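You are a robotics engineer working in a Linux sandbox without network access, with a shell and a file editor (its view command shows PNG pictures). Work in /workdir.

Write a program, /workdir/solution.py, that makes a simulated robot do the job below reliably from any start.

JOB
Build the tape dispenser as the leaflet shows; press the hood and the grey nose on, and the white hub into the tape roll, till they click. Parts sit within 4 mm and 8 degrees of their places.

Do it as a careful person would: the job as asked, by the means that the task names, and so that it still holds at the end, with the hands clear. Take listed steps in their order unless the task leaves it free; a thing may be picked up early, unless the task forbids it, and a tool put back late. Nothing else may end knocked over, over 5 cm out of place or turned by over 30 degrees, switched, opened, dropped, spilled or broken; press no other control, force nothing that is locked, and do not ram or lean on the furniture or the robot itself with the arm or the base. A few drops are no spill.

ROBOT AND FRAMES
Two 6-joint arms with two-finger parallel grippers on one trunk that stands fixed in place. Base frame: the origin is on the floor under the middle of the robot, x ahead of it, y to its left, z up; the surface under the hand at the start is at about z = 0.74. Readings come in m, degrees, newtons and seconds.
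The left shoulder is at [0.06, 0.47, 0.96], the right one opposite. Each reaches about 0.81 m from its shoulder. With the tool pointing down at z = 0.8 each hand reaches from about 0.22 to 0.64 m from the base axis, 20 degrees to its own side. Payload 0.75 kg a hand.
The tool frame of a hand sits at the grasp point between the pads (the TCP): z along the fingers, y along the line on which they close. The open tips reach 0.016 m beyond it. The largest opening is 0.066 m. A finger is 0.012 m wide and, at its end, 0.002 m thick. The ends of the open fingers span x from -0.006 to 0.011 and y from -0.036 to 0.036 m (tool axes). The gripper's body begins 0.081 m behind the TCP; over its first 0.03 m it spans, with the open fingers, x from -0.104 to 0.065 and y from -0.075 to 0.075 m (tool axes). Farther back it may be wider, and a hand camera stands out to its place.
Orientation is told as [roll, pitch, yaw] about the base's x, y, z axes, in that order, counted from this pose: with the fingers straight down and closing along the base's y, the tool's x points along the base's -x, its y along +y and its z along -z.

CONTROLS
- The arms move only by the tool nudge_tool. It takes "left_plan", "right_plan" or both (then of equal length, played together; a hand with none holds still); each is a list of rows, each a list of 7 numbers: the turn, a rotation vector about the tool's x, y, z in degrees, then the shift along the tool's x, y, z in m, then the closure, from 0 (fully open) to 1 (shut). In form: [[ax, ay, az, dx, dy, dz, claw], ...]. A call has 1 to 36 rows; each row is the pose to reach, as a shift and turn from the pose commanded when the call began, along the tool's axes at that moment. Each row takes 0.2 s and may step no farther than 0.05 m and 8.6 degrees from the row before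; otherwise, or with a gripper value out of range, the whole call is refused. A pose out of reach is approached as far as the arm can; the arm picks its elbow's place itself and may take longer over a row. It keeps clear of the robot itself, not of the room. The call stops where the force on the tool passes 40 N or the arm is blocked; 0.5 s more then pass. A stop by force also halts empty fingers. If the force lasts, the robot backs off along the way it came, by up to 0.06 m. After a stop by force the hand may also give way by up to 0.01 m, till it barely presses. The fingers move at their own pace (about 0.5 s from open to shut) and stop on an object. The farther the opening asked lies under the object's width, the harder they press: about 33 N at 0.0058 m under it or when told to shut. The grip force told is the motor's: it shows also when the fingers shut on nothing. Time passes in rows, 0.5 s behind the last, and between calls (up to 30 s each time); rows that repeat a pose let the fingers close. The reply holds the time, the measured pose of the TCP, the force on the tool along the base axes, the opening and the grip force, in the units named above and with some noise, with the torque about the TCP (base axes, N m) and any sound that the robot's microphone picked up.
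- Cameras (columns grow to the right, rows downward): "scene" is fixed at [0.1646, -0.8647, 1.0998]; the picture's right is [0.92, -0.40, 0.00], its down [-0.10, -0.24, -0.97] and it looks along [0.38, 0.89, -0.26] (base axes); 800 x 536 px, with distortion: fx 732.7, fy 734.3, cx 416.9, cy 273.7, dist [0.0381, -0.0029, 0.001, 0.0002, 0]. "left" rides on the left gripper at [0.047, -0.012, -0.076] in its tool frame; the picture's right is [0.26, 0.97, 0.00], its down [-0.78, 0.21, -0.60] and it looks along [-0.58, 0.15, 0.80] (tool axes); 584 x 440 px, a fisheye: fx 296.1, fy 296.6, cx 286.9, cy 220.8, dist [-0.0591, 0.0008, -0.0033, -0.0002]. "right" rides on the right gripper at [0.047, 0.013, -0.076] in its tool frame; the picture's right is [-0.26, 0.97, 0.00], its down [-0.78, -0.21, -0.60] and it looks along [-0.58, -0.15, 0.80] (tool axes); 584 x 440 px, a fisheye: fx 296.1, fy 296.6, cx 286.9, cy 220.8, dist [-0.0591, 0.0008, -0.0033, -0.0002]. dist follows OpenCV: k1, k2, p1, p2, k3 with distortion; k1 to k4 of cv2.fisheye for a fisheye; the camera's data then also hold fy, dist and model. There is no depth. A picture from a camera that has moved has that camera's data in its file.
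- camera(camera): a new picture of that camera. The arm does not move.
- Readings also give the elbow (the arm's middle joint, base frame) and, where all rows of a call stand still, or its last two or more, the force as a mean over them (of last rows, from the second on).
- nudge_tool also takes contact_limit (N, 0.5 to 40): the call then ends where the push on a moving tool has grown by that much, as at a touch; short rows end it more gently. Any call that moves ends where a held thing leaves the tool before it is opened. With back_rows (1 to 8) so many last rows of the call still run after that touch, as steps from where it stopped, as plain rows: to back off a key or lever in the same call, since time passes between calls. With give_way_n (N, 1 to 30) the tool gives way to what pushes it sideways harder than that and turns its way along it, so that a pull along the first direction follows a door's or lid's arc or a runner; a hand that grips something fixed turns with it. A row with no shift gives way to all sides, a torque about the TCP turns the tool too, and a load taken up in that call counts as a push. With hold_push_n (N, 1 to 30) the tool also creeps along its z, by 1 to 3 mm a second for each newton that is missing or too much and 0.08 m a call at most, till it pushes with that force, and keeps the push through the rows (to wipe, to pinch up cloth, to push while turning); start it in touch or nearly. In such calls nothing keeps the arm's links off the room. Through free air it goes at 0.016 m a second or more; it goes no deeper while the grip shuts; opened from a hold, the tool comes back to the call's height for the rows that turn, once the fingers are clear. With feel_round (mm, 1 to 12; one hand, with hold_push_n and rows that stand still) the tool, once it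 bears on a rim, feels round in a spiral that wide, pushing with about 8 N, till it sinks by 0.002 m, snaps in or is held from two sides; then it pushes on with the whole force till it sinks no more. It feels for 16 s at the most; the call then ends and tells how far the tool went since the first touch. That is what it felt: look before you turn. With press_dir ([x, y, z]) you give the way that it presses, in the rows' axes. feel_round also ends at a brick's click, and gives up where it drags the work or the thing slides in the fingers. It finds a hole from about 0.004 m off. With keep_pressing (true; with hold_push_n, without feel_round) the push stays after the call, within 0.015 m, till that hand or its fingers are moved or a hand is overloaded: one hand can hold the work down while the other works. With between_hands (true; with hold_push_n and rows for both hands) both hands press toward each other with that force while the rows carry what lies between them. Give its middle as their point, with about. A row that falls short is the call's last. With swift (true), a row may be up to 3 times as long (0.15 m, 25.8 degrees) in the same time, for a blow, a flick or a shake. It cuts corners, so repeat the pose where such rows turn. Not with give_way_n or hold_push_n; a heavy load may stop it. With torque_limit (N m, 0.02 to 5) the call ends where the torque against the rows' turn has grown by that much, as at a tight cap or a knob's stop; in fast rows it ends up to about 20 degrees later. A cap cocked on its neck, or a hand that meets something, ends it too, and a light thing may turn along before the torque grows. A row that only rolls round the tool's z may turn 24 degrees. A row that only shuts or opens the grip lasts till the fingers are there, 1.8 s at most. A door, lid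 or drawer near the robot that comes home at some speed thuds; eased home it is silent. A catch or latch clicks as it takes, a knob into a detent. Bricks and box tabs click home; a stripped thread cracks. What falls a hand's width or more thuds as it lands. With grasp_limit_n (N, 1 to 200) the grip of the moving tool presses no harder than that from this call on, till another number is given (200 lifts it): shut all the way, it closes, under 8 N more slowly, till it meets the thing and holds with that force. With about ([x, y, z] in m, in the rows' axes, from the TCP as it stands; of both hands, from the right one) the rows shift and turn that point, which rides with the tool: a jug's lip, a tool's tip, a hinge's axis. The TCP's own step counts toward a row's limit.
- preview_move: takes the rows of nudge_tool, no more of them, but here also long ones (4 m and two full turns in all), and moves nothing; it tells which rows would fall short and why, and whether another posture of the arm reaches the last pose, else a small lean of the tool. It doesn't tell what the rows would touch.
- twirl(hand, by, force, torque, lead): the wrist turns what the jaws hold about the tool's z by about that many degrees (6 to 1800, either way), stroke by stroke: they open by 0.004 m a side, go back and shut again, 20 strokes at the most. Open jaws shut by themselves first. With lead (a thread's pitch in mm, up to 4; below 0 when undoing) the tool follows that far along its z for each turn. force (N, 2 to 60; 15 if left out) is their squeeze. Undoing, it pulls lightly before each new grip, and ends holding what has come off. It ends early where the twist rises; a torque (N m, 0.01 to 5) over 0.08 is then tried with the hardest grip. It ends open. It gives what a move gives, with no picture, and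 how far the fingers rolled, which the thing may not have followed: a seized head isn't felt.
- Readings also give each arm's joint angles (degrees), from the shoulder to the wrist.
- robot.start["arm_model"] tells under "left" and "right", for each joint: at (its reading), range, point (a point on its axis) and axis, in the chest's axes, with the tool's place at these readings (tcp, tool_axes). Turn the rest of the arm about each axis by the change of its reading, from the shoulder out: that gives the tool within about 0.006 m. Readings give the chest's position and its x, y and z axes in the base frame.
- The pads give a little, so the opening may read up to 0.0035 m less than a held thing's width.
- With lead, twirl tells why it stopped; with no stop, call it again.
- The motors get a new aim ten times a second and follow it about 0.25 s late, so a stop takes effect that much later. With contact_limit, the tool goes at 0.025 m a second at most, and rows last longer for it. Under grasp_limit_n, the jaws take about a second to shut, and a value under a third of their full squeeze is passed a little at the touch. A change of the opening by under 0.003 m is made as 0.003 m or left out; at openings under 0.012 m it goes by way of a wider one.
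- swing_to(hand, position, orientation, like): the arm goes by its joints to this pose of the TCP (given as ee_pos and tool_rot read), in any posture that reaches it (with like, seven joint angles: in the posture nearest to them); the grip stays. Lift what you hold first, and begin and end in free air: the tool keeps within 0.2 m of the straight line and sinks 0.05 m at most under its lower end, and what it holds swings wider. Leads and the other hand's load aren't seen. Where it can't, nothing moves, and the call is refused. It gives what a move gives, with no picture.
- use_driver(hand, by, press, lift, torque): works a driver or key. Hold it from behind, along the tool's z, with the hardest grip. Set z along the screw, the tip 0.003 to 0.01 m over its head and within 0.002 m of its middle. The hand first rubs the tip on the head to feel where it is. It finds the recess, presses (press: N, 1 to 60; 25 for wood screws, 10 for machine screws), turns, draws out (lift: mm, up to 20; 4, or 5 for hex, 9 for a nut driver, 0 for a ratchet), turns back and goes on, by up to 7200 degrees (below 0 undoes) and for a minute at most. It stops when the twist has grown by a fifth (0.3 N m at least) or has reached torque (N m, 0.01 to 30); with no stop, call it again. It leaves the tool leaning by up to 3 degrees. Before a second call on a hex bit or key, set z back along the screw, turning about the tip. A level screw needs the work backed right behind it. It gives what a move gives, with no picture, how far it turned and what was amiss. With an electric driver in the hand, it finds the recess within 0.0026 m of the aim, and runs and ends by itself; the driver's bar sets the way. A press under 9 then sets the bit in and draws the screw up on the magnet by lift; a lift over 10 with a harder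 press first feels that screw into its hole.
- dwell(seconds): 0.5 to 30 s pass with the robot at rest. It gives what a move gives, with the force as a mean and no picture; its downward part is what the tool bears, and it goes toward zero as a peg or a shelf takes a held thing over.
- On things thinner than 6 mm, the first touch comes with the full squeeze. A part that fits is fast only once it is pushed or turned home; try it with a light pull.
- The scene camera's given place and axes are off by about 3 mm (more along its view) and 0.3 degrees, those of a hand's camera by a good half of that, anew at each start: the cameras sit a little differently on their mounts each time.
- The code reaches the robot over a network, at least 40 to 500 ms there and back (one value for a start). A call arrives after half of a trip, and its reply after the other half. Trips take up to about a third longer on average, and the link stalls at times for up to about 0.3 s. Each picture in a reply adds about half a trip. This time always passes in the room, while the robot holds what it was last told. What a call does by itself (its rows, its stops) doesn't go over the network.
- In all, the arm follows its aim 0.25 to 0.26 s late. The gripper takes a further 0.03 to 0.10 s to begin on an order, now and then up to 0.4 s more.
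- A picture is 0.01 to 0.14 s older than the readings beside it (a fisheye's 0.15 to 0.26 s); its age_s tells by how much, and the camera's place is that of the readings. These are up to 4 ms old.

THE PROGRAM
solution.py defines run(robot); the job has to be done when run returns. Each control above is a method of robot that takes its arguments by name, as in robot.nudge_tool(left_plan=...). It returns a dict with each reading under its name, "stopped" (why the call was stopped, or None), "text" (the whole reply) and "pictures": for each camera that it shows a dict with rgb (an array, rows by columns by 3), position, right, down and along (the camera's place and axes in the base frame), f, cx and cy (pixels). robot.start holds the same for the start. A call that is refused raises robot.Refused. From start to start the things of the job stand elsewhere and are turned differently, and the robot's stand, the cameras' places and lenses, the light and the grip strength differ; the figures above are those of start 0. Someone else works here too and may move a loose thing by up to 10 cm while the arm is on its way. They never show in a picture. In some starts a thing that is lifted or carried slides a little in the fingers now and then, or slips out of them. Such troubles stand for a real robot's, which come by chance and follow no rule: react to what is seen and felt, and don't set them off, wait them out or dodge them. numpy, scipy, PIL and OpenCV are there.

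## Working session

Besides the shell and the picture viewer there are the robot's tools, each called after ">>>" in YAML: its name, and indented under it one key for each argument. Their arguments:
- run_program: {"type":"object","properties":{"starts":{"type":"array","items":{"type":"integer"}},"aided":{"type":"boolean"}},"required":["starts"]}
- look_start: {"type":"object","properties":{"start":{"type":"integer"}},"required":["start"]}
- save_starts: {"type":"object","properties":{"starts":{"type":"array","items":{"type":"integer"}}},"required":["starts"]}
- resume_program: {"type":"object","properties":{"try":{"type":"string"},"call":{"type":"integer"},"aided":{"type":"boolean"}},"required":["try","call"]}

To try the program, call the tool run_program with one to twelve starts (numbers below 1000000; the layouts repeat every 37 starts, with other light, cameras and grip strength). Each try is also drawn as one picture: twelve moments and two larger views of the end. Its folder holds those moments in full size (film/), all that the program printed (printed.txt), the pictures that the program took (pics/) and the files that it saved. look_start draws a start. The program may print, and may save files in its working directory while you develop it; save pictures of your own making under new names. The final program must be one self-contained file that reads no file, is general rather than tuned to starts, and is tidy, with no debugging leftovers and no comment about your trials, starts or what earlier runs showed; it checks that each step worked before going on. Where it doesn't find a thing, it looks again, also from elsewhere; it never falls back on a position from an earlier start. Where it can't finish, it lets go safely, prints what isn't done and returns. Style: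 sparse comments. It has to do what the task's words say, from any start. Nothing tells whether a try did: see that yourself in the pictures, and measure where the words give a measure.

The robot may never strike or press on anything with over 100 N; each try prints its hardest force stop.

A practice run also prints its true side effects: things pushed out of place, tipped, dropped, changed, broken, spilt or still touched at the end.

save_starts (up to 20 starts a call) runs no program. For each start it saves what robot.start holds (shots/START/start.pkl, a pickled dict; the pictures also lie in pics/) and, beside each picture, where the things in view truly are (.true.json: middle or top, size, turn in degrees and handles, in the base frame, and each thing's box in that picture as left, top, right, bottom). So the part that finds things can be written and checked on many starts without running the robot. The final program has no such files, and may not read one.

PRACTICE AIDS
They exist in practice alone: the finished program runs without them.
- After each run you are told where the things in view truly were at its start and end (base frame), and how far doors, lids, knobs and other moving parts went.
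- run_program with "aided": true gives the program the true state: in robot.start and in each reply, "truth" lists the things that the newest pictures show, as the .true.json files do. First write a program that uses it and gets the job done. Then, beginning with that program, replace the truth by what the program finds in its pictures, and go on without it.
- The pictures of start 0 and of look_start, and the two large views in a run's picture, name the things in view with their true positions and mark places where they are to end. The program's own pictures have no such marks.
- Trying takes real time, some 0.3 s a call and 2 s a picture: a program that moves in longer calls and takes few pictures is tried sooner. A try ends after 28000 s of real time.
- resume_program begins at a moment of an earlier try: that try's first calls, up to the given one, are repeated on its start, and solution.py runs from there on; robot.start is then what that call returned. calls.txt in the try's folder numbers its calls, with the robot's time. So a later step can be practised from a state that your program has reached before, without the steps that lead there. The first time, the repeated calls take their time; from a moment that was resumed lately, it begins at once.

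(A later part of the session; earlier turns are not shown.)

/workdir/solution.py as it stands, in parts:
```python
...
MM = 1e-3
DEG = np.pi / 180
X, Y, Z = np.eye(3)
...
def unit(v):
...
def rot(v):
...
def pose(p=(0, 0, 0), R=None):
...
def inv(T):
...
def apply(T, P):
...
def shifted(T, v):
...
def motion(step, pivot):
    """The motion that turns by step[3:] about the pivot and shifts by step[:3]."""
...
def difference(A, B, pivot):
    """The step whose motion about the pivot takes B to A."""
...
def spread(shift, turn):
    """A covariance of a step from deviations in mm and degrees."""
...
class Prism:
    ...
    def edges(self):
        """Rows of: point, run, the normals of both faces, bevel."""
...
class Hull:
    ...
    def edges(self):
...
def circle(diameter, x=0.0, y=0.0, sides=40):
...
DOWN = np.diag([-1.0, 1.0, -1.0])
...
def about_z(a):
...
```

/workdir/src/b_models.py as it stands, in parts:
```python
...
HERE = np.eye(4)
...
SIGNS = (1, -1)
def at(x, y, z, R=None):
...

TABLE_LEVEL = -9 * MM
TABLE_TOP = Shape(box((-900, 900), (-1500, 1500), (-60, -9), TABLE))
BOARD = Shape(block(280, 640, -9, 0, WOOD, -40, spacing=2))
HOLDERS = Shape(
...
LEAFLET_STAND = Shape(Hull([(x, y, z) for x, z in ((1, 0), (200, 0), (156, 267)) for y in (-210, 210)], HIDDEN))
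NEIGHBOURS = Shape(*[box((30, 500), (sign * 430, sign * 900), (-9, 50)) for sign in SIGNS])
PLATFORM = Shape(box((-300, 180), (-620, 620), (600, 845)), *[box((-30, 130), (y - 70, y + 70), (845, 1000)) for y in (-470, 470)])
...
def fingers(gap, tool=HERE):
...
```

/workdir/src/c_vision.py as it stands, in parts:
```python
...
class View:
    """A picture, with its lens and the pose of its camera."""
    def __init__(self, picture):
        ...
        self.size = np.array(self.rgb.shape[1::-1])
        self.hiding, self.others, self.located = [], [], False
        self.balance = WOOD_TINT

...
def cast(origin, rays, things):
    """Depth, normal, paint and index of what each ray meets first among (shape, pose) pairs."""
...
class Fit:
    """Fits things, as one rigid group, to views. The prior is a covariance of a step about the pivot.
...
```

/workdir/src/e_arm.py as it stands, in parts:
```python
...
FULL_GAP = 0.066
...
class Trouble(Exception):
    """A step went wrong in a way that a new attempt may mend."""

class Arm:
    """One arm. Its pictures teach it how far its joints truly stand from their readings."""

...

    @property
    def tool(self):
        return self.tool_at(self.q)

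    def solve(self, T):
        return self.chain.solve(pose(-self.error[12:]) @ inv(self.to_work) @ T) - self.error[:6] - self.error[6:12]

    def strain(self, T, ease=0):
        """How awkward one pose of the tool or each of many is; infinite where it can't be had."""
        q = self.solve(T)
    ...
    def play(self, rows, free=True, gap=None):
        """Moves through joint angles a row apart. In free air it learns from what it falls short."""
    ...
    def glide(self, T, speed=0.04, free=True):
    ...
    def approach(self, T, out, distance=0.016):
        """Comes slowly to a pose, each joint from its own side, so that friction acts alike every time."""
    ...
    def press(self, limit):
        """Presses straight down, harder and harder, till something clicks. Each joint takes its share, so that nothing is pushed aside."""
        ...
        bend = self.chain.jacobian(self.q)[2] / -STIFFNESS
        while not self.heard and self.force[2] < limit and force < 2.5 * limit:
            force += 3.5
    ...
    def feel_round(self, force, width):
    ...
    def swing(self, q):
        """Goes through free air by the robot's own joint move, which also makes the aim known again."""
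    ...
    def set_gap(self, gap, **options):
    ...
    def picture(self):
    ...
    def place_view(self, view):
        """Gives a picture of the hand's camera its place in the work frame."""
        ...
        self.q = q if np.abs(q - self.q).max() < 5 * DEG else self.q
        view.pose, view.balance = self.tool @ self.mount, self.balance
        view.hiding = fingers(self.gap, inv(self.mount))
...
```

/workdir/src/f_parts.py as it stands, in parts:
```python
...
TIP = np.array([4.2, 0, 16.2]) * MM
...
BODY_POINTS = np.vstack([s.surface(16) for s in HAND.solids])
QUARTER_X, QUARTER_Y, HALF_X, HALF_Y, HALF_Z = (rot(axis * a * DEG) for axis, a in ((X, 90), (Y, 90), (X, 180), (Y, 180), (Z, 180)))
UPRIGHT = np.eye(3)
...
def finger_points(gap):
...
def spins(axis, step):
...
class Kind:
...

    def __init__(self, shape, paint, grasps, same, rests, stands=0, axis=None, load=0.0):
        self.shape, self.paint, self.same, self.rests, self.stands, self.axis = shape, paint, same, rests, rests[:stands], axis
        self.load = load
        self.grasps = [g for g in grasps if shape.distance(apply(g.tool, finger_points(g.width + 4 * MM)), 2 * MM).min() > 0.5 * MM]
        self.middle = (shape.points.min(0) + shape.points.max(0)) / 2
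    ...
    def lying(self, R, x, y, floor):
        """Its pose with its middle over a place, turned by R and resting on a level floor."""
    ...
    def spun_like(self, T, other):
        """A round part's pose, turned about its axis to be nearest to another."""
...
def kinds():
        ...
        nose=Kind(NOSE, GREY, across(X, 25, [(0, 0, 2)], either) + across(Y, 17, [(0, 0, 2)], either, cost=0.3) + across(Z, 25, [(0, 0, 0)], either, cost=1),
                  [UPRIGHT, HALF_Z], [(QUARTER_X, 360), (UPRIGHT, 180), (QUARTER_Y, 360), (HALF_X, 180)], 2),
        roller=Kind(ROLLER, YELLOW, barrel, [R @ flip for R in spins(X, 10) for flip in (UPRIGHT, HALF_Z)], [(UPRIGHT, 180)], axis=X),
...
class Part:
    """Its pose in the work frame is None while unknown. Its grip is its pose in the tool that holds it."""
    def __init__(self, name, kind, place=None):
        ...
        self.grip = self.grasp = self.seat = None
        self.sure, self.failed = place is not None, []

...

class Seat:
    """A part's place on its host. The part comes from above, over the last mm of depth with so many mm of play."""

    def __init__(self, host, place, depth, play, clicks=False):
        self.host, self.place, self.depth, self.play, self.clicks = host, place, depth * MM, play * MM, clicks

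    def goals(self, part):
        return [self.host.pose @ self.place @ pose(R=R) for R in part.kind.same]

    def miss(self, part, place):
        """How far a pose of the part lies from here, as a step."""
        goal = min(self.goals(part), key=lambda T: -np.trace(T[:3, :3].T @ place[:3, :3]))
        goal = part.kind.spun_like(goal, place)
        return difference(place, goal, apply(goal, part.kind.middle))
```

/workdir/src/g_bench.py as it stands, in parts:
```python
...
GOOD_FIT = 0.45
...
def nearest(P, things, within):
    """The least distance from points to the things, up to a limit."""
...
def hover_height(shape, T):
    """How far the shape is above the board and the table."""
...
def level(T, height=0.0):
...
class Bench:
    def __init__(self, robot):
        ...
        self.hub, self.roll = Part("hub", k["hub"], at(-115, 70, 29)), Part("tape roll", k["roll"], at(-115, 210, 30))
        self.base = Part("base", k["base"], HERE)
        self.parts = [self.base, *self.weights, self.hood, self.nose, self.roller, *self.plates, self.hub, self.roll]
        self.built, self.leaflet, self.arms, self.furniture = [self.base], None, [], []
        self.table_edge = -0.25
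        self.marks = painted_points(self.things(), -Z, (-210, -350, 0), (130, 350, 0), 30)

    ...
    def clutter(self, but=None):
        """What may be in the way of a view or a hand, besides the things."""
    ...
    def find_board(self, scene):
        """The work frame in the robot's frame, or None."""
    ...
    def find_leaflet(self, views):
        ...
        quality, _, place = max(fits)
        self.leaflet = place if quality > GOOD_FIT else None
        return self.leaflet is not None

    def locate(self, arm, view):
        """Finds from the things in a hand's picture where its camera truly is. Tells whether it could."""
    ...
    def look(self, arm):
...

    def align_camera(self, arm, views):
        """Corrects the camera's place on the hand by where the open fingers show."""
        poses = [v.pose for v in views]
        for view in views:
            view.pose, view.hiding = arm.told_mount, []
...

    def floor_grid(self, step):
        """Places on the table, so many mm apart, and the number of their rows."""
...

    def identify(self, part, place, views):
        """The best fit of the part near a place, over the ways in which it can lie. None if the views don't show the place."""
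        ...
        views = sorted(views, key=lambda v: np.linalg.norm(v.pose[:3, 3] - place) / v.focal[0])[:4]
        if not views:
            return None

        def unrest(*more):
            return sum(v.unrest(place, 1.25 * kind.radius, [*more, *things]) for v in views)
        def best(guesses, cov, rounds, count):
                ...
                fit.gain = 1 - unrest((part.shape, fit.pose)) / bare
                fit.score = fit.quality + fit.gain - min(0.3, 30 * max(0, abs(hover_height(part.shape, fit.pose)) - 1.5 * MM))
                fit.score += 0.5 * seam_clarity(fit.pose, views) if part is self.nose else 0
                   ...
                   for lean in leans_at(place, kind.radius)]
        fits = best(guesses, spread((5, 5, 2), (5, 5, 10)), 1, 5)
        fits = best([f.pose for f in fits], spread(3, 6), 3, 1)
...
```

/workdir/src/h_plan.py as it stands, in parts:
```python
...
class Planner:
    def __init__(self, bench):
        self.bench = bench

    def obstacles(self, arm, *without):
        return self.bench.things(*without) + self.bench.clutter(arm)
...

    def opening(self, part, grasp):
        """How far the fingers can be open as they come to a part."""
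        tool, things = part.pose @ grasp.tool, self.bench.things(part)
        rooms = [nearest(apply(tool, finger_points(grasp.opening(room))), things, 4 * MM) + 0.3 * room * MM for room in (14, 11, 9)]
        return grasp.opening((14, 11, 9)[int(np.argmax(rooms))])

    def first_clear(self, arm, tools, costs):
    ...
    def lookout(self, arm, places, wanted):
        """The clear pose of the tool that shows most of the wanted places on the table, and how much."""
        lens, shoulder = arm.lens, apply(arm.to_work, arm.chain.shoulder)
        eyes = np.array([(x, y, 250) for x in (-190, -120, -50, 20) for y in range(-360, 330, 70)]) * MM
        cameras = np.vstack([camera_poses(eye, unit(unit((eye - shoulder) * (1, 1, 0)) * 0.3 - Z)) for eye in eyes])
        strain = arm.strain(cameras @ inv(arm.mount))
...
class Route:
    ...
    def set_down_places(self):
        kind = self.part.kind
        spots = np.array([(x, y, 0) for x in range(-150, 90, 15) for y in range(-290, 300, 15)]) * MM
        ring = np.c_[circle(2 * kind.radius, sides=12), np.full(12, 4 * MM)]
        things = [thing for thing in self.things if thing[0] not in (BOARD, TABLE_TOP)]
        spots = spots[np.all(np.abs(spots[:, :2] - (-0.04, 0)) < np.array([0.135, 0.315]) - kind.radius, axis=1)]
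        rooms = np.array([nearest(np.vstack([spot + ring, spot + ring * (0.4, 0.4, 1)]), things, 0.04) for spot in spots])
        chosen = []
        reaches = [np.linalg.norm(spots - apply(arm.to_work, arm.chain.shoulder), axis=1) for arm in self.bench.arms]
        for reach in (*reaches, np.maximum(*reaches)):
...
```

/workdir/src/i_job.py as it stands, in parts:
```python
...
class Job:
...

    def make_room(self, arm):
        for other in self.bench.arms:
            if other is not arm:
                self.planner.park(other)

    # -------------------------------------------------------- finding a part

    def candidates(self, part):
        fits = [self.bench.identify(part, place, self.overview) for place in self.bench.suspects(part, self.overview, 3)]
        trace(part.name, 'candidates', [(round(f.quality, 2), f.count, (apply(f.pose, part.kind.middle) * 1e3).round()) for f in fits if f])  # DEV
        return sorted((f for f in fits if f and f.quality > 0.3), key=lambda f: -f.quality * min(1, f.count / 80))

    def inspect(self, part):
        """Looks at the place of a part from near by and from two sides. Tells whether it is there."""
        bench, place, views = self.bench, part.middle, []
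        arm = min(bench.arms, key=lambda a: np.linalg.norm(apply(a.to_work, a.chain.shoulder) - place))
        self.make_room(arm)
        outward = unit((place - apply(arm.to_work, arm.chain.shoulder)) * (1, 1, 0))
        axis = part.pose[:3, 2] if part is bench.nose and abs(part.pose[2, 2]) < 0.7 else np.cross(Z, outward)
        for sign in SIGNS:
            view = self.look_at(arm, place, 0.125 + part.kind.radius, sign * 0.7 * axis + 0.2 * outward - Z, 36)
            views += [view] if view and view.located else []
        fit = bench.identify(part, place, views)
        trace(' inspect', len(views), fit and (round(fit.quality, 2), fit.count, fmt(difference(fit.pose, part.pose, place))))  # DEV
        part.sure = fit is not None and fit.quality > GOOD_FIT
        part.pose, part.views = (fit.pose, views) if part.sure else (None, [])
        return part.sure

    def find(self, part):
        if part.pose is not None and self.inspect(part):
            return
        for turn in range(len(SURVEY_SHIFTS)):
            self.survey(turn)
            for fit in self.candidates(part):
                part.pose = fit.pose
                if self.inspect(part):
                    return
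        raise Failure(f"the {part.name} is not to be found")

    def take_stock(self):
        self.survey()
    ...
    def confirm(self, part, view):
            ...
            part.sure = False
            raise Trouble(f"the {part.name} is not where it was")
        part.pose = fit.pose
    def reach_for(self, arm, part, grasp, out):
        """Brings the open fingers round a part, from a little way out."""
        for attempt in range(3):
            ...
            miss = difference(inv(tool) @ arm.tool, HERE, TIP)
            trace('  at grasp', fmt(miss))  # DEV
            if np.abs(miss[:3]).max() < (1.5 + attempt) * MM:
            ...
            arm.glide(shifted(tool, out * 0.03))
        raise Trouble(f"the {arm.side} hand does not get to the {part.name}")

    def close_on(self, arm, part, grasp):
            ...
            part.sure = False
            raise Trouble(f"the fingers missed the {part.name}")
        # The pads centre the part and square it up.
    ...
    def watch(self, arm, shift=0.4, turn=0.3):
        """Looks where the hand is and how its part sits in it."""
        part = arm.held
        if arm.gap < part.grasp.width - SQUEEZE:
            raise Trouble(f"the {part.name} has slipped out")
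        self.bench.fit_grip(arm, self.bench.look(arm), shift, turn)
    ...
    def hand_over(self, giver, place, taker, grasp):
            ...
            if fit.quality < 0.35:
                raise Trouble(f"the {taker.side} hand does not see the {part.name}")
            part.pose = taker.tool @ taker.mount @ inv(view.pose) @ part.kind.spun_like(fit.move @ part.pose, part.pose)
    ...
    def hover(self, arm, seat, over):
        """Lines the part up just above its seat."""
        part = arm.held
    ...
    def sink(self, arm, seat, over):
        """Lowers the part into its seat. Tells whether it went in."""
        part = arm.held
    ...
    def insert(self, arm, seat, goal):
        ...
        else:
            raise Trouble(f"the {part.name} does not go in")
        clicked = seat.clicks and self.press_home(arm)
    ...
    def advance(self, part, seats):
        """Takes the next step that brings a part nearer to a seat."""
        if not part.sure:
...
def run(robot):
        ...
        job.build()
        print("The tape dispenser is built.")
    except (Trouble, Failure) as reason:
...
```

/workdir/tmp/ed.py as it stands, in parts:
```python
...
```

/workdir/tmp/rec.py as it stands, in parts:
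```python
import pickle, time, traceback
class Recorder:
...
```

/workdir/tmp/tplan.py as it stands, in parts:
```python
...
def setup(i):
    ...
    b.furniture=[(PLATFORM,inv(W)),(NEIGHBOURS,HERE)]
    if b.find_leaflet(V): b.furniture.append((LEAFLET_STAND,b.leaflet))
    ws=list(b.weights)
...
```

```bash
cd /workdir && cp -r src versions/v1b && cat > src/i_find.py <<'EOF'
# ---------------------------------------------------------------- looking for things

CONVINCING = 0.85


class Failure(Exception):
    """The job can't go on."""


class Finder:
    def __init__(self, bench, planner):
        self.robot, self.bench, self.planner, self.views = bench.robot, bench, planner, []

    def get_bearings(self):
        """Finds the board and the leaflet, and how each arm and its camera truly stand."""
        robot, bench = self.robot, self.bench
        scene = View(robot.start["pictures"]["scene"])
        origin = bench.find_board(scene)
        arms = [Arm(robot, side, HERE if origin is None else origin) for side in PARKED]
        hidden = origin is None
        if hidden:
            for arm in arms:
                arm.swing(arm.chain.solve(PARKED[arm.side]))
            scene = View(robot.camera(camera="scene")["pictures"]["scene"])
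            origin = bench.find_board(scene)
        if origin is None:
            raise Failure("the work board is not in sight")
        bench.arms, bench.scene, self.views = arms, scene, [scene]
        bench.furniture, bench.table_edge = [(PLATFORM, inv(origin)), (NEIGHBOURS, HERE)], TABLE_EDGE - origin[0, 3]
        for arm in arms:
            arm.to_work = inv(origin)
        for arm in arms:
            view = arm.picture() if hidden else arm.place_view(View(robot.start["pictures"][arm.side]))
            bench.align_camera(arm, [view])
            view.pose = arm.tool @ arm.mount
            self.views += [view] * bench.locate(arm, view)
        scene.others = bench.clutter()
        bench.find_leaflet(self.views)
        for arm in arms:
            arm.swing(arm.chain.solve(PARKED[arm.side]))

    def look_from(self, arm, tool):
        self.planner.make_room(arm)
        self.planner.travel(arm, tool, gap=FULL_GAP)
        view = self.bench.look(arm)
        return [view] * view.located

    def look_round(self, place, distance, across=None, turn=0.0):
        """Pictures of a place from two sides."""
        arm = min(self.bench.arms, key=lambda a: np.linalg.norm(a.shoulder - place))
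        self.planner.make_room(arm)
        outward, views = unit((place - arm.shoulder) * (1, 1, 0)), []
        across = about_z(turn) @ (np.cross(Z, outward) if across is None else across)
        for sign in SIGNS:
            tool = self.planner.viewpoint(arm, place, distance, sign * 0.7 * across + 0.2 * outward - Z)
            views += [] if tool is None else self.look_from(arm, tool)
        return views

    def survey(self, near=None):
        """Takes picture after picture, each from where most of the table is yet unseen. Yields how much that was."""
        bench, last = self.bench, None
        P = bench.floor_grid(20)[0]
        wanted = 0.25 + 0.75 * (BOARD.distance(P, 0.1) < 0.07)
        if near is not None:
            wanted += 10 * np.exp(-((P - near)[:, :2] ** 2).sum(1) / 0.1 ** 2)
        wanted *= np.all([shape.distance(apply(inv(T), P)) > 0 for shape, T in bench.furniture], axis=0) / wanted.sum()
        views = list(self.views)
        for _ in range(14):
            for view in views:
                wanted *= 0.3 ** bench.sight(view, P)
            options = [(*self.planner.lookout(arm, P, wanted), arm) for arm in bench.arms]
            tool, gain, last = max(options, key=lambda option: option[1] * (1.5 if option[2] is last else 1))
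            if tool is None:
                return
            views = self.look_from(last, tool)
            self.views += views
            trace('survey', last.side, round(gain, 3), round(wanted.sum(), 3), len(views))  # DEV
            yield gain

    def candidates(self, part):
        fits = [self.bench.identify(part, place, self.views) for place in self.bench.suspects(part, self.views, 3)]
        trace(part.name, 'candidates', [(round(f.score, 2), round(f.quality, 2), (apply(f.pose, part.kind.middle) * 1e3).round()) for f in fits if f])  # DEV
        return sorted((f for f in fits if f and f.score > 0.65 * CONVINCING), key=lambda f: -f.score)

    def take_stock(self, parts):
        bench = self.bench
        for gain in self.survey():
            if gain < 0.035:
                break
        for arm in bench.arms:
            bench.align_camera(arm, [view for view in self.views if view.arm is arm])
        if bench.leaflet is None:
            bench.find_leaflet(self.views)
        for part in parts:
            part.pose = next((fit.pose for fit in self.candidates(part)), None)

    def inspect(self, part, guesses=(), turn=0.0):
        """Looks at the place of a part from near by. Tells whether it is there."""
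        bench, place = self.bench, part.middle
        lengthwise = part.pose[:3, 2] if part is bench.nose and abs(part.pose[2, 2]) < 0.7 else None
        views = self.look_round(place, 0.125 + part.kind.radius, lengthwise, turn)
        fit = bench.identify(part, place, views, [part.pose, *guesses])
        trace(' inspect', part.name, len(views), fit and (round(fit.score, 2), round(fit.quality, 2), fit.count, fmt(difference(fit.pose, part.pose, place))))  # DEV
        part.sure = fit is not None and fit.score > CONVINCING
        part.pose = fit.pose if part.sure else None
        self.views += views
        return part.sure

    def find(self, part, guesses=()):
        """Looks for a part where it was last, then farther and farther round."""
        near, self.views, tried = None if part.pose is None else part.middle, [], []
        if near is not None and self.inspect(part, guesses):
            return
        self.views.append(self.bench.look_on())
        for _ in self.survey(near):
            for fit in self.candidates(part)[:2]:
                before = sum(np.linalg.norm(place - fit.pose[:3, 3]) < part.kind.radius for place in tried)
                if before < (3 if fit.score > CONVINCING else 1):
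                    part.pose = fit.pose
                    tried.append(fit.pose[:3, 3])
                    if self.inspect(part, guesses, before * 60 * DEG):
                        return
        raise Failure(f"the {part.name} is not to be found")


EOF
git mv 2>/dev/null; rm src/i_job.py; cat > src/j_job.py <<'EOF'
# ---------------------------------------------------------------- handling the parts

SQUEEZE = 4.2 * MM
CARRYING = 0.12
PRESSING = 33


class Hands:
    def __init__(self, bench, planner):
        self.bench, self.planner = bench, planner

    def confirm(self, part, view):
        """Corrects a part's pose by a new picture, which has to show it about where it was taken to be."""
        fit = self.bench.fit_part(part, part.pose, [view], spread((1.5, 1.5, 0.7), (1, 1, 2)))
        trace('  confirm', round(fit.quality, 2), fit.count, fmt(difference(fit.pose, part.pose, part.middle)), 'loc', round(view.fit.quality, 2))  # DEV
        if not view.located or fit.quality < part.kind.plainness:
            part.sure = False
            raise Trouble(f"the {part.name} is not where it was")
        part.pose = fit.pose

    def reach_for(self, arm, part, grasp, out):
        """Brings the open fingers round a part, from a little way out."""
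        for attempt in range(3):
            tool = part.pose @ grasp.tool
            arm.approach(shifted(tool, out * 0.016), out)
            arm.glide(tool, 0.025)
            self.bench.look(arm)
            miss = difference(inv(tool) @ arm.tool, HERE, TIP)
            trace('  at grasp', fmt(miss))  # DEV
            if np.abs(miss[:3]).max() < (1.5 + attempt) * MM:
                return
            arm.glide(shifted(tool, out * 0.03))
        raise Trouble(f"the {arm.side} hand does not get to the {part.name}")

    def close_on(self, arm, part, grasp):
        grip = inv(arm.tool) @ part.pose
        arm.set_gap(0)
        if not grasp.least - SQUEEZE < arm.gap < grasp.width + 3 * MM:
            part.sure = part.grip is not None
            raise Trouble(f"the fingers missed the {part.name}")
        # The pads centre the part and mostly square it up.
        settling = difference(inv(grasp.tool), grip, TIP) * (0, 1, 0, 0.7, 0, 0.7)
        grip, grasp = motion(settling, TIP) @ grip, copy.copy(grasp)
        if grasp.turn is not None:
            square = arm.gap < grasp.least + 0.5 * MM
            grip = motion(np.r_[0, 0, 0, grip[:3, :3] @ grasp.turn * (1 if square else 0.4)], TIP) @ grip
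            grasp.width, grasp.turn = (grasp.least, None) if square else (arm.gap + MM, grasp.turn)
            trace('  askew', square, arm.gap)  # DEV
        part.grip, part.grasp, arm.held = grip, grasp, part

    def pick(self, arm, part, grasp):
        self.planner.make_room(arm)
        tool = part.pose @ grasp.tool
        out = way_out(tool)
        part.failed.append((arm, grasp))
        self.planner.travel(arm, shifted(tool, out * 0.045), gap=self.planner.opening(part, grasp, tool, (14, 11, 9)))
        self.confirm(part, self.bench.look(arm))
        self.reach_for(arm, part, grasp, out)
        self.close_on(arm, part, grasp)
        self.watch(arm, (1.5, 0.6, 1.5), 1 if grasp.turn is None else 5)
        arm.glide(shifted(arm.tool, Z * 0.035), 0.05)
        self.watch(arm)
        part.failed.pop()

    def watch(self, arm, shift=0.4, turn=0.3):
        """Looks where the hand is and how its part sits in it."""
        part = arm.held
        if arm.gap < part.grasp.least - SQUEEZE:
            raise Trouble(f"the {part.name} has slipped out")
        self.bench.fit_grip(arm, self.bench.look(arm), shift, turn)
        part.pose = arm.tool @ part.grip

    def let_go(self, arm):
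        part = arm.held
        part.pose, part.grip, arm.held = arm.tool @ part.grip, None, None
        arm.set_gap(self.planner.opening(part, part.grasp, arm.tool, (8, 6, 4.5)))
        arm.glide(shifted(arm.tool, way_out(arm.tool) * 0.04), free=False)

    def set_down(self, arm, place):
        part = arm.held
        self.planner.travel(arm, shifted(place, Z * 0.02) @ inv(part.grip), CARRYING)
        self.watch(arm)
        arm.approach(shifted(place, Z * 0.004) @ inv(part.grip), Z)
        arm.glide(shifted(place, Z * -MM) @ inv(part.grip), 0.02, free=False)
        self.let_go(arm)
        part.pose = level(part.pose @ inv(place)) @ place
        self.confirm(part, self.bench.look(arm))

    def hand_over(self, giver, place, taker, grasp):
        part = giver.held
        self.planner.travel(giver, place @ inv(part.grip), CARRYING)
        self.watch(giver)
        tool = part.pose @ grasp.tool
        out = -tool[:3, 2]
        self.planner.travel(taker, shifted(tool, out * 0.05), gap=grasp.opening(24))
        for distance in (0.018, 0, None):
            view = self.bench.look(taker)
            fit = Fit([view], [(part.shape, part.pose)], self.bench.things() + view.others[:-1], spread(3, 2), part.middle, 2.5, 4)
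            trace('  passing', round(fit.quality, 2), fit.count, fmt(difference(fit.move, HERE, part.middle)), 'loc', round(view.fit.quality, 2))  # DEV
            if fit.quality < 0.35:
                raise Trouble(f"the {taker.side} hand does not see the {part.name}")
            part.pose = taker.tool @ taker.mount @ inv(view.pose) @ part.kind.spun_like(fit.move @ part.pose, part.pose)
            if distance is not None:
                taker.approach(shifted(part.pose @ grasp.tool, out * distance), out)
        given = part.grasp
        self.close_on(taker, part, grasp)
        giver.held = None
        giver.set_gap(given.opening(12))
        giver.glide(shifted(giver.tool, giver.tool[:3, 2] * -0.05))
        self.watch(taker, (1.5, 0.6, 1.5), 1.5)
        self.planner.park(giver)

    def hover(self, arm, seat, over):
        """Lines the part up just above its seat."""
        part = arm.held
        for attempt in range(6):
            arm.approach(over(seat.depth + 2.5 * MM), Z)
            self.watch(arm)
            aim, points = over(seat.depth) @ part.grip, part.shape.points
            low = apply(aim, points)[:, 2]
            foot = points[low < low.min() + 4 * MM]
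            miss = (apply(part.pose, foot) - apply(part.kind.spun_like(aim, part.pose), foot))[:, :2]
            trace('  hover', fmt(seat.miss(part, part.pose)), 'foot', (np.abs(miss).max(0) * 1e3), 'servo', fmt(arm.last_miss)[:3])  # DEV
            if np.abs(miss).max() < seat.play * (1 + attempt / 4):
                return

    def sink(self, arm, seat, over):
        """Lowers the part into its seat. Tells whether it went in."""
        part = arm.held

        def entered():
            trace('  sunk', fmt(seat.miss(part, arm.tool @ part.grip)), arm.force, arm.heard)  # DEV
            return seat.miss(part, arm.tool @ part.grip)[2] < seat.depth - 3 * MM

        arm.glide(over(seat.depth - 6.5 * MM), 0.02, free=False)
        if not entered():
            arm.feel_round(8, 3)
            if not entered():
                return False
        if not arm.clicked:
            arm.glide(over(seat.drop - 0.5 * MM), 0.02, free=False)
        return entered()

    def insert(self, arm, seat, goal):
        part, local = arm.held, inv(seat.host.pose) @ shifted(goal, -Z * seat.drop)

        def over(height):
            return shifted(seat.host.pose @ local, Z * height) @ inv(part.grip)

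        self.planner.travel(arm, over(seat.depth + 0.02), CARRYING)
        self.watch(arm)
        for _ in range(4):
            self.hover(arm, seat, over)
            arm.heard = ""
            if self.sink(arm, seat, over):
                break
            arm.glide(over(seat.depth + 0.018))
        else:
            raise Trouble(f"the {part.name} does not go in")
        if seat.clicks:
            arm.press(PRESSING)
        part.clicked = arm.clicked
        self.let_go(arm)
        part.pose = seat.host.pose @ local
        self.confirm(part, self.bench.look(arm))
        trace(' seated', fmt(seat.miss(part, part.pose)), part.clicked)  # DEV

    def push(self, part):
        """Presses a part home with the shut fingers."""
        arm, tool = self.planner.poke(part)
        self.planner.make_room(arm)
        self.planner.travel(arm, shifted(tool, Z * 0.03), gap=0)
        self.bench.look(arm)
        arm.approach(shifted(tool, Z * 0.004), Z)
        arm.heard = ""
        arm.glide(shifted(tool, Z * -MM), 0.02, free=False)
        arm.press(PRESSING + 4)
        part.clicked, part.pushes = arm.clicked, part.pushes + 1
        arm.glide(shifted(arm.tool, Z * 0.035), free=False)
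        self.confirm(part, self.bench.look(arm))

    def recover(self):
        """Gets both hands clear of whatever they are at, and notes what has been lost."""
        for arm in self.bench.arms:
            part = arm.held
            if part:
                arm.set_gap(0)
            if part and arm.gap < part.grasp.least - SQUEEZE:
                print(f"The {part.name} has fallen.")
                part.pose, part.grip, part.sure, arm.held = arm.tool @ part.grip, None, False, None
                part.pose = self.bench.dropped(part, part.pose)
            with contextlib.suppress(Trouble):
                if not arm.held and not self.planner.is_clear(arm):
                    arm.set_gap(min(FULL_GAP, arm.gap + 8 * MM))
                    arm.glide(shifted(arm.tool, way_out(arm.tool) * 0.035), free=False)
        for arm in self.bench.arms:
            with contextlib.suppress(Trouble):
                if arm.held and not self.planner.is_clear(arm):
                    arm.glide(shifted(arm.tool, Z * 0.03), free=False)

    def stand_down(self):
        """Lays down what the hands hold, and takes them away."""
        self.recover()
        for arm in sorted(self.bench.arms, key=lambda a: a.held is not None):
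            with contextlib.suppress(Trouble):
                if arm.held:
                    self.set_down(arm, self.planner.aside(arm))
            with contextlib.suppress(Trouble):
                self.planner.park(arm)


# ---------------------------------------------------------------- the job

class Job:
    def __init__(self, robot):
        self.robot, self.bench = robot, Bench(robot)
        bench, self.planner = self.bench, Planner(self.bench)
        self.finder, self.hands = Finder(bench, self.planner), Hands(bench, self.planner)
        base, hood = bench.base, bench.hood
        self.steps = [(bench.weights, [Seat(base, at(0, y, 24), 16, 1) for y in (-38, -70)]),
                      ([hood], [Seat(base, at(0, -54, 22), 20, 1, clicks=True)]),
                      ([bench.nose], [Seat(hood, at(0, -18, 38.5), 12, 0.7, clicks=True)]),
                      ([bench.roller], [Seat(hood, at(0, 16, 34.25), 10, 1.2, drop=2)]),
                      (bench.plates, [Seat(base, at(x, 42, 47), 16, 0.6) for x in (19, -19)]),
                      ([bench.hub], [Seat(bench.roll, HERE, 14, 0.8, clicks=True)]),
                      ([bench.wheel], [Seat(base, at(0, 42, 75, QUARTER_Y), 16, 1)])]

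    def settle(self, part, seat):
        """Finishes with a part that lies in its seat."""
        bench = self.bench
        if seat.clicks and not part.clicked and part.pushes < 2:
            return self.hands.push(part)
        home = seat.home(part, part.pose)
        part.pose, part.seat = level(part.pose @ inv(home)) @ home, seat
        if part is bench.hub:
            bench.wheel.pose, bench.wheel.sure = part.pose, True
            bench.parts = [p for p in bench.parts if p not in (bench.hub, bench.roll)] + [bench.wheel]
        else:
            bench.built.append(part)

    def advance(self, part, seats):
        """Takes the next step that brings a part nearer to a seat."""
        if not seats[0].host.sure:
            return self.finder.find(seats[0].host)
        if not part.sure:
            return self.finder.find(part, [seat.home(part, HERE if part.pose is None else part.pose) for seat in seats])
        for seat in seats:
            if part.grip is None and seat.holds(part, part.pose):
                return self.settle(part, seat)
        goals = [(seat, shifted(goal, Z * seat.drop)) for seat in seats for goal in seat.goals(part)]
        legs = self.planner.route(part, [goal for _, goal in goals])
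        arm, grasp, how, place = legs[0]
        if arm.held is not part:
            self.hands.pick(arm, part, grasp)
        elif how == "board":
            self.hands.set_down(arm, place)
        elif how == "air":
            self.hands.hand_over(arm, place, *legs[1][:2])
        else:
            self.hands.insert(arm, next(seat for seat, goal in goals if goal is place), place)

    def install(self, parts, seats):
        def nearness(p):
            return 9 if p.pose is None else -min(np.linalg.norm(p.middle - arm.shoulder) for arm in self.bench.arms)

        waiting = sorted((p for p in parts if not p.seat), key=nearness)
        for _ in range(30 * len(waiting)):
            part = waiting[0]
            try:
                self.advance(part, [seat for seat in seats if all(p.seat is not seat for p in parts)])
            except (Trouble, self.robot.Refused) as trouble:
                print(f"Trying again, as {trouble}.")
                trace('TROUBLE', trouble)  # DEV
                self.hands.recover()
                if isinstance(trouble, NoRoute) and part.grip is not None:
                    self.hands.stand_down()
                elif isinstance(trouble, NoRoute):
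                    part.sure, waiting = False, waiting[::-1]
            waiting = [p for p in waiting if not p.seat]
            if not waiting:
                return
        if waiting:
            raise Failure(f"the {waiting[0].name} could not be fitted")

    def review(self):
        """Looks the dispenser over. Tells whether all that shows is still in its place."""
        bench = self.bench
        views = self.finder.look_round(apply(bench.base.pose, np.array([0, -10, 60]) * MM), 0.22)
        for part in [p for p in bench.built if p.seat and p not in bench.weights]:
            fit = bench.fit_part(part, part.pose, views, spread(2, 2))
            trace(' review', part.name, round(fit.quality, 2), fit.count, fmt(part.seat.miss(part, fit.pose)))  # DEV
            if fit.count > 30 and (fit.quality < 0.7 * part.kind.plainness or not part.seat.holds(part, fit.pose)):
                part.seat, part.sure = None, False
                bench.built.remove(part)
        return not self.left_to_do()

    def left_to_do(self):
        return [f"{'pressing home' if part.seat else 'fitting'} the {part.name}" for parts, seats in self.steps for part in parts
                if not part.seat or seats[0].clicks > part.clicked]

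    def build(self):
        bench = self.bench
        self.finder.get_bearings()
        self.finder.take_stock([bench.hood, *bench.weights, bench.nose])
        for _ in range(2):
            for parts, seats in self.steps:
                self.install(parts, seats)
            if self.review():
                break


def run(robot):
    job = Job(robot)
    try:
        job.build()
    except Exception as reason:
        traceback.print_exc(file=sys.stdout)  # DEV
        print(f"Stopping, as {reason}.")
    job.hands.stand_down()
    left = job.left_to_do()
    print("Not done: " + ", ".join(left) + "." if left else "The tape dispenser is built.")
EOF
cd tmp; sed -i 's/^import pickle, time, traceback/import pickle, time, traceback, sys/' rec.py; python3 - <<'EOF'
from ed import sub
sub('b_models.py','TABLE_LEVEL = -9 * MM\n','TABLE_LEVEL = -9 * MM\nTABLE_EDGE = 0.24\n')
sub('c_vision.py','self.hiding, self.others, self.located = [], [], False','self.hiding, self.others, self.located, self.arm = [], [], False, None')
sub('e_arm.py','''    def solve(self, T):''','''    @property
    def shoulder(self):
        return apply(self.to_work, self.chain.shoulder)

    @property
    def clicked(self):
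        return "snap" in self.heard or "click" in self.heard

    def solve(self, T):''')
sub('e_arm.py','while not self.heard and','while not self.clicked and')
sub('e_arm.py','view.pose, view.balance = self.tool @ self.mount, self.balance','view.pose, view.balance, view.arm = self.tool @ self.mount, self.balance, self')
sub('e_arm.py','''class Arm:''','''class NoRoute(Trouble):
    """No hand can bring a part to its place."""


class Arm:''')
sub('f_parts.py','stands=0, axis=None, load=0.0):','stands=0, axis=None, load=0.0, plainness=0.45):')
sub('f_parts.py','        self.load = load\n','        self.load, self.plainness = load, plainness\n')
sub('f_parts.py','(QUARTER_Y, 360), (HALF_X, 180)], 2),','(QUARTER_Y, 360), (HALF_X, 180)], 2, plainness=0.3),')
sub('f_parts.py','''        self.sure, self.failed = place is not None, []''','''        self.sure, self.clicked, self.pushes, self.failed = place is not None, False, 0, []''')
s=open('/workdir/src/f_parts.py').read(); i=s.index('class Seat:')
open('/workdir/src/f_parts.py','w').write(s[:i]+'''class Seat:
    """A part's place on its host. The part comes from above, over the last mm of depth with so many mm of play.
    It may be left to drop the very last mm."""

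    def __init__(self, host, place, depth, play, clicks=False, drop=0):
        self.host, self.place, self.depth, self.play, self.clicks, self.drop = host, place, depth * MM, play * MM, clicks, drop * MM

    def goals(self, part):
        return [self.host.pose @ self.place @ pose(R=R) for R in part.kind.same]

    def home(self, part, place):
        """The pose in this seat that is most like another."""
        return part.kind.spun_like(min(self.goals(part), key=lambda T: -np.trace(T[:3, :3].T @ place[:3, :3])), place)

    def miss(self, part, place):
        home = self.home(part, place)
        return difference(place, home, apply(home, part.kind.middle))

    def holds(self, part, place):
        """Whether the part lies in here at that pose, though it may have yet to click."""
        miss, room = self.miss(part, place), 0.6 * self.depth if self.clicks and not part.clicked else 3 * MM
        return np.hypot(*miss[:2]) < 3 * MM and abs(miss[2]) < room and np.linalg.norm(miss[3:]) < 6 * DEG


''')
sub('g_bench.py','''        self.base = Part("base", k["base"], HERE)
''','''        self.base, self.wheel, self.roll.sure = Part("base", k["base"], HERE), Part("hub with the roll", k["wheel"]), False
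''')
sub('g_bench.py','''        self.table_edge = -0.25
''','''        self.table_edge, self.scene = 0.0, None
''')
sub('g_bench.py','''        self.leaflet = place if quality > GOOD_FIT else None
        return self.leaflet is not None
''','''        if quality > GOOD_FIT:
            self.leaflet = place
            self.furniture.append((LEAFLET_STAND, place))
''')
sub('g_bench.py','''    def align_camera(''','''    def look_on(self):
        """A new picture of the scene camera."""
        view = View(self.robot.camera(camera="scene")["pictures"]["scene"])
        view.pose, view.balance, view.others = self.scene.pose, self.scene.balance, self.clutter()
        view.pose = inv(Fit([view], self.things(), view.others, spread(2, 0.3), np.zeros(3)).move) @ view.pose
        return view

    def align_camera(''')
sub('g_bench.py','''        poses = [v.pose for v in views]
        for view in views:''','''        if not views:
            return
        poses = [v.pose for v in views]
        for view in views:''')
sub('g_bench.py','''    def floor_grid(self, step):''','''    def clearance(self, part, place):
        """How far the part would be from all other things."""
        return nearest(apply(place, np.vstack([part.shape.points, part.shape.edges[::2, :3]])), self.things(part), 0.03)

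    def dropped(self, part, place):
        """The part's pose, let straight down till it touches."""
        for _ in range(25):
            room = self.clearance(part, place)
            if room < 0.2 * MM:
                break
            place = shifted(place, -Z * room)
        return place

    def free_spots(self, part):
        """Places on the board where the part can stand, with the room round each."""
        spots = np.array([(x, y, 0) for x in range(-150, 90, 15) for y in range(-290, 300, 15)]) * MM
        ring = np.c_[circle(2 * part.kind.radius, sides=12), np.full(12, 4 * MM)]
        things = [thing for thing in self.things(part) + self.furniture if thing[0] not in (BOARD, TABLE_TOP)]
        spots = spots[np.all(np.abs(spots[:, :2] - (-0.04, 0)) < np.array([0.135, 0.315]) - part.kind.radius, axis=1)]
        return spots, np.array([nearest(np.vstack([spot + ring, spot + ring * (0.4, 0.4, 1)]), things, 0.04) for spot in spots])

    def floor_grid(self, step):''')
sub('g_bench.py','def identify(self, part, place, views):','def identify(self, part, place, views, likely=()):')
sub('g_bench.py','''min(0.3, 30 * max(0, abs(hover_height(part.shape, fit.pose)) - 1.5 * MM))''','''min(0.3, 30 * max(0, abs(self.clearance(part, fit.pose)) - 1.5 * MM))''')
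sub('g_bench.py','''        fits = best(guesses, spread((5, 5, 2), (5, 5, 10)), 1, 5)''','''        guesses += [T for T in likely if np.linalg.norm(apply(T, kind.middle) - place) < 0.04]
        fits = best(guesses, spread((5, 5, 2), (5, 5, 10)), 1, 5)''')
sub('h_plan.py','''    def __init__(self, bench):
        self.bench = bench

    def obstacles''','''    def __init__(self, bench):
        self.bench, self.rng = bench, np.random.default_rng(0)

    def obstacles''')
sub('h_plan.py','''    def opening(self, part, grasp):
        """How far the fingers can be open as they come to a part."""
        tool, things = part.pose @ grasp.tool, self.bench.things(part)
        rooms = [nearest(apply(tool, finger_points(grasp.opening(room))), things, 4 * MM) + 0.3 * room * MM for room in (14, 11, 9)]
        return grasp.opening((14, 11, 9)[int(np.argmax(rooms))])
''','''    def make_room(self, arm):
        for other in self.bench.arms:
            if other is not arm:
                self.park(other)

    def is_clear(self, arm):
        return arm_room(arm, arm.q, self.obstacles(arm), self.cloud(arm)) > 0.6 * SAFE

    def opening(self, part, grasp, tool, margins):
        """How far the fingers can be open at a part: by one of so many mm more than its width."""
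        def merit(margin):
            return nearest(apply(tool, finger_points(grasp.opening(margin))), self.bench.things(part), 3 * MM) + 0.3 * margin * MM

        return grasp.opening(max(margins, key=merit))

    def route(self, part, goals):
        """Legs of: arm, grasp, how the part is left, and where."""
        for ease, askew in ((1, False),) if part.grip is not None else ((0, False), (1, False), (0, True), (1, True)):
            route = Route(self.bench, part, goals, ease, askew)
            if route.legs:
                trace(part.name, 'route %.1f' % route.cost, ease, [(a.side, round(g.width * 1e3), g.turn is not None, h, round(np.degrees(np.arccos(-(T @ g.tool)[2, 2])))) for a, g, h, T in route.legs])  # DEV
                return route.legs
        raise NoRoute(f"the {part.name} is out of reach")

    def aside(self, arm):
        """A free place on the board at which the arm can put its part down as it is."""
        part = arm.held
        spots, rooms = self.bench.free_spots(part)
        spots, turned = spots[rooms > min(0.012, rooms.max() - MM)], (arm.tool @ part.grip)[:3, :3]
        places = np.array([part.kind.lying(R @ turned, *spot[:2], 0) for spot in spots for R in spins(Z, 30)])
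        costs = arm.strain(places @ inv(part.grip), 1)
        if not np.isfinite(costs.min()):
            raise Trouble(f"there is no place for the {part.name}")
        return places[costs.argmin()]

    def poke(self, part):
        """An arm and a pose of its tool, with the shut fingers on the middle of the part's top."""
        top = apply(part.pose, Z * (1 - cast(Z, -Z[None], [(part.shape, HERE)])[0][0]))
        leans = [(0, UPRIGHT)] + [(a, rot(R @ X * a * DEG)) for a in (10, 20, 30, 40, 50) for R in spins(Z, 30)]
        tilts, turns = (np.array(v) for v in zip(*((a, lean @ R @ DOWN) for a, lean in leans for R in spins(Z, 30))))
        tips = np.array([(-0.8, 0, 16.2), (4.2, 0, 16.3), (9.2, 0, 16.2)]) * MM
        tools = np.array([pose(top - R @ tips[(tips @ R[2]).argmin()], R) for R in turns])
        costs = np.array([arm.strain(tools) + (tilts / 25) ** 2 for arm in self.bench.arms])
        for a, k in zip(*np.unravel_index(np.argsort(costs, axis=None)[:150], costs.shape)):
            arm, tool, things = self.bench.arms[a], shifted(tools[k], Z * 4 * MM), self.bench.things() + self.bench.furniture
            if costs[a, k] < HARDEST and nearest(apply(tool, finger_points(0)), things, SAFE) > 3 * MM:
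                if arm_room(arm, arm.solve(tool), things, BODY_POINTS) > 0.7 * SAFE:
                    return arm, tools[k]
        raise Trouble(f"no hand can press on the {part.name}")
''')
sub('h_plan.py','''        lens, shoulder = arm.lens, apply(arm.to_work, arm.chain.shoulder)
        eyes = np.array([(x, y, 250) for x in (-190, -120, -50, 20) for y in range(-360, 330, 70)]) * MM
        cameras = np.vstack([camera_poses(eye, unit(unit((eye - shoulder) * (1, 1, 0)) * 0.3 - Z)) for eye in eyes])''',
'''        lens, offset = arm.lens, self.rng.uniform(-35, 35, 3) * (1, 1, 0)
        eyes = (np.array([(x, y, 250) for x in (-190, -120, -50, 20) for y in range(-360, 330, 70)]) + offset) * MM
        cameras = np.vstack([camera_poses(eye, unit(unit((eye - arm.shoulder) * (1, 1, 0)) * 0.3 - Z)) for eye in eyes])''')
sub('h_plan.py','''        kind = self.part.kind
        spots = np.array([(x, y, 0) for x in range(-150, 90, 15) for y in range(-290, 300, 15)]) * MM
        ring = np.c_[circle(2 * kind.radius, sides=12), np.full(12, 4 * MM)]
        things = [thing for thing in self.things if thing[0] not in (BOARD, TABLE_TOP)]
        spots = spots[np.all(np.abs(spots[:, :2] - (-0.04, 0)) < np.array([0.135, 0.315]) - kind.radius, axis=1)]
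        rooms = np.array([nearest(np.vstack([spot + ring, spot + ring * (0.4, 0.4, 1)]), things, 0.04) for spot in spots])
        chosen = []
        reaches = [np.linalg.norm(spots - apply(arm.to_work, arm.chain.shoulder), axis=1) for arm in self.bench.arms]''',
'''        kind, chosen = self.part.kind, []
        spots, rooms = self.bench.free_spots(self.part)
        reaches = [np.linalg.norm(spots - arm.shoulder, axis=1) for arm in self.bench.arms]''')
sub('/workdir/tmp/tplan.py',"    if b.find_leaflet(V): b.furniture.append((LEAFLET_STAND,b.leaflet))","    b.find_leaflet(V); b.table_edge=0.24-W[0,3]")
EOF
cd /workdir; tail -c 200 src/h_plan.py | cat -A | tail -4; ./build.sh tmp/rec.py tmp/p_job.py; python3 -m pyflakes solution.py 2>&1 | head
```

```text
                    best[h], link[h] = values[h], (how, stations[h], givers[stations[h]])$
        return best, link$
$
$
2143 solution.py
python3.13: No module named pyflakes
```

>>> run_program:
  starts: [0,16,10,23]

```text
start 0: the program ran to its end; ended at 788 s after 309 calls; force stops 14, the hardest at 40 N; side effects: none; picture: runs/014_start0/film.png
truly, at the start (base frame, m): side plate middle [0.536, 0.15, 0.792], turned -90.0 degrees; iron weight middle [0.644, -0.369, 0.767], turned -148.0 degrees; side plate middle [0.584, 0.15, 0.792], turned -90.0 degrees; iron weight middle [0.644, -0.014, 0.767], turned 92.0 degrees; guide roller middle [0.43, -0.136, 0.76], turned -90.0 degrees; tape hub middle [0.435, 0.0, 0.778], turned -90.0 degrees; weight hood middle [0.53, -0.366, 0.77], turned 180.0 degrees; grey tape nose middle [0.378, -0.308, 0.757], turned -19.0 degrees; new tape roll middle [0.435, 0.14, 0.779], turned -90.0 degrees; dispenser work board middle [0.51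, -0.07, 0.758], turned -90.0 degrees; dispenser base middle [0.55, -0.07, 0.76], turned -90.0 degrees
truly, at the end (base frame, m): side plate middle [0.536, 0.15, 0.792], turned -90.0 degrees; side plate middle [0.532, -0.027, 0.796], turned -90.0 degrees; guide roller middle [0.55, -0.107, 0.805], turned -90.0 degrees; tape hub middle [0.435, 0.0, 0.778], turned -90.0 degrees; weight hood middle [0.551, -0.123, 0.792], turned -90.0 degrees; grey tape nose middle [0.551, -0.141, 0.81], turned -90.0 degrees; new tape roll middle [0.435, 0.14, 0.779], turned -90.0 degrees
art.pose) for seat in seats
           ~~~~~~~~~~~~~~~~^^^^^^^^^^^^^^^^^^^^^^^^^^^^^^^^^^^^^^^^^^^^^^^^^^^^^^^^^^^^^^^^^^^^^^^^^^^^^^^^^^^
  File "solution.py", line 1790, in find
    raise Failure(f"the {part.name} is not to be found")
<run_path>.Failure: the side plate is not to be found
Stopping, as the side plate is not to be found.
Not done: fitting the side plate, fitting the hub, fitting the hub with the roll.

start 16: the program ran to its end; ended at 469 s after 177 calls; force stops 20, the hardest at 40 N; side effects: none; picture: runs/014_start16/film.png
truly, at the start (base frame, m): side plate middle [0.536, 0.25, 0.792], turned -90.0 degrees; iron weight middle [0.683, 0.122, 0.752], turned -22.0 degrees; side plate middle [0.584, 0.25, 0.792], turned -90.0 degrees; iron weight middle [0.664, -0.035, 0.763], turned 128.0 degrees; guide roller middle [0.43, -0.036, 0.76], turned -90.0 degrees; tape hub middle [0.435, 0.1, 0.778], turned -90.0 degrees; weight hood middle [0.398, -0.237, 0.77], turned 99.0 degrees; grey tape nose middle [0.401, 0.003, 0.757], turned 92.0 degrees; new tape roll middle [0.435, 0.24, 0.779], turned -90.0 degrees; dispenser work board middle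 [0.51, 0.03, 0.758], turned -90.0 degrees; dispenser base middle [0.55, 0.03, 0.76], turned -90.0 degrees
truly, at the end (base frame, m): side plate middle [0.536, 0.25, 0.792], turned -90.0 degrees; iron weight middle [0.55, -0.008, 0.773], turned 90.0 degrees; side plate middle [0.584, 0.25, 0.792], turned -90.0 degrees; iron weight middle [0.549, -0.04, 0.773], turned 90.0 degrees; guide roller middle [0.43, -0.036, 0.76], turned -90.0 degrees; tape hub middle [0.435, 0.1, 0.778], turned -90.0 degrees; weight hood middle [0.398, -0.237, 0.77], turned 99.0 degrees; grey tape nose middle [0.401, 0.003, 0.757], turned 92.0 degrees; new tape roll middle [0.435, 0.24, 0.779], turned -90.0 degrees
 seats
           ~~~~~~~~~~~~~~~~^^^^^^^^^^^^^^^^^^^^^^^^^^^^^^^^^^^^^^^^^^^^^^^^^^^^^^^^^^^^^^^^^^^^^^^^^^^^^^^^^^^
  File "solution.py", line 1790, in find
    raise Failure(f"the {part.name} is not to be found")
<run_path>.Failure: the weight is not to be found
Stopping, as the weight is not to be found.
Not done: fitting the weight, fitting the hood, fitting the nose, fitting the roller, fitting the side plate,

start 10: the program ran to its end; ended at 650 s after 350 calls; force stops 0; side effects: none; picture: runs/014_start10/film.png
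truly, at the start (base frame, m): side plate middle [0.436, 0.2, 0.792], turned -90.0 degrees; iron weight middle [0.545, -0.088, 0.767], turned 64.0 degrees; side plate middle [0.484, 0.2, 0.792], turned -90.0 degrees; iron weight middle [0.503, -0.158, 0.767], turned 136.0 degrees; guide roller middle [0.33, -0.085, 0.76], turned -90.0 degrees; tape hub middle [0.335, 0.05, 0.778], turned -90.0 degrees; weight hood middle [0.322, -0.161, 0.77], turned 4.0 degrees; grey tape nose middle [0.463, -0.396, 0.748], turned -75.0 degrees; new tape roll middle [0.335, 0.19, 0.779], turned -90.0 degrees; dispenser base middle [0.45, -0.02, 0.76], turned -90.0 degrees; dispenser work board middle [0.41, -0.02, 0.758], turned -90.0 degrees; tape dispenser leaflet middle [0.72, -0.088, 0.873], turned -88.0 degrees
truly, at the end (base frame, m): side plate middle [0.469, 0.02, 0.796], turned -90.0 degrees; side plate middle [0.431, 0.02, 0.796], turned -90.0 degrees; guide roller middle [0.449, -0.06, 0.805], turned -91.0 degrees; tape hub middle [0.449, 0.019, 0.824], turned -90.0 degrees; weight hood middle [0.45, -0.076, 0.792], turned -90.0 degrees; grey tape nose middle [0.45, -0.094, 0.81], turned -89.0 degrees; new tape roll middle [0.449, 0.019, 0.824], turned -90.0 degrees; bright steel tab middle [0.575, -0.481, 0.764], turned -90.0 degrees; black plastic sleeve middle [0.575, -0.517, 0.761], turned -90.0 degrees; rusty reject tab middle [0.575, -0.553, 0.764], turned -90.0 degrees; bright steel tab middle [0.575, -0.589, 0.764], turned -90.0 degrees; black plastic sleeve middle [0.625, -0.499, 0.761], turned -90.0 degrees; bright steel tab middle [0.625, -0.535, 0.764], turned -90.0 degrees
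Trying again, as the fingers missed the hub.
The tape dispenser is built.

start 23: the program ran to its end; ended at 517 s after 226 calls; force stops 21, the hardest at 40 N; side effects: none; picture: runs/014_start23/film.png
truly, at the start (base frame, m): side plate middle [0.536, 0.3, 0.792], turned -90.0 degrees; iron weight middle [0.632, 0.182, 0.767], turned 42.0 degrees; side plate middle [0.584, 0.3, 0.792], turned -90.0 degrees; iron weight middle [0.649, -0.043, 0.767], turned 172.0 degrees; guide roller middle [0.43, 0.014, 0.76], turned -90.0 degrees; tape hub middle [0.435, 0.15, 0.778], turned -90.0 degrees; weight hood middle [0.349, -0.126, 0.767], turned 137.0 degrees; grey tape nose middle [0.438, -0.038, 0.757], turned 60.0 degrees; new tape roll middle [0.435, 0.29, 0.779], turned -90.0 degrees; dispenser work board middle [0.51, 0.08, 0.758], turned -90.0 degrees; dispenser base middle [0.55, 0.08, 0.76], turned -90.0 degrees
truly, at the end (base frame, m): side plate middle [0.537, 0.3, 0.792], turned -90.0 degrees; iron weight middle [0.552, 0.042, 0.773], turned -90.0 degrees; side plate middle [0.585, 0.3, 0.792], turned -90.0 degrees; iron weight middle [0.552, 0.009, 0.773], turned 90.0 degrees; guide roller middle [0.431, 0.015, 0.76], turned -90.0 degrees; tape hub middle [0.436, 0.15, 0.778], turned -90.0 degrees; weight hood middle [0.35, -0.126, 0.767], turned 137.0 degrees; grey tape nose middle [0.439, -0.038, 0.757], turned 67.0 degrees; new tape roll middle [0.436, 0.29, 0.779], turned -90.0 degrees
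 seats
           ~~~~~~~~~~~~~~~~^^^^^^^^^^^^^^^^^^^^^^^^^^^^^^^^^^^^^^^^^^^^^^^^^^^^^^^^^^^^^^^^^^^^^^^^^^^^^^^^^^^
  File "solution.py", line 1790, in find
    raise Failure(f"the {part.name} is not to be found")
<run_path>.Failure: the weight is not to be found
Stopping, as the weight is not to be found.
Not done: fitting the weight, fitting the hood, fitting the nose, fitting the roller, fitting the side plate,
```

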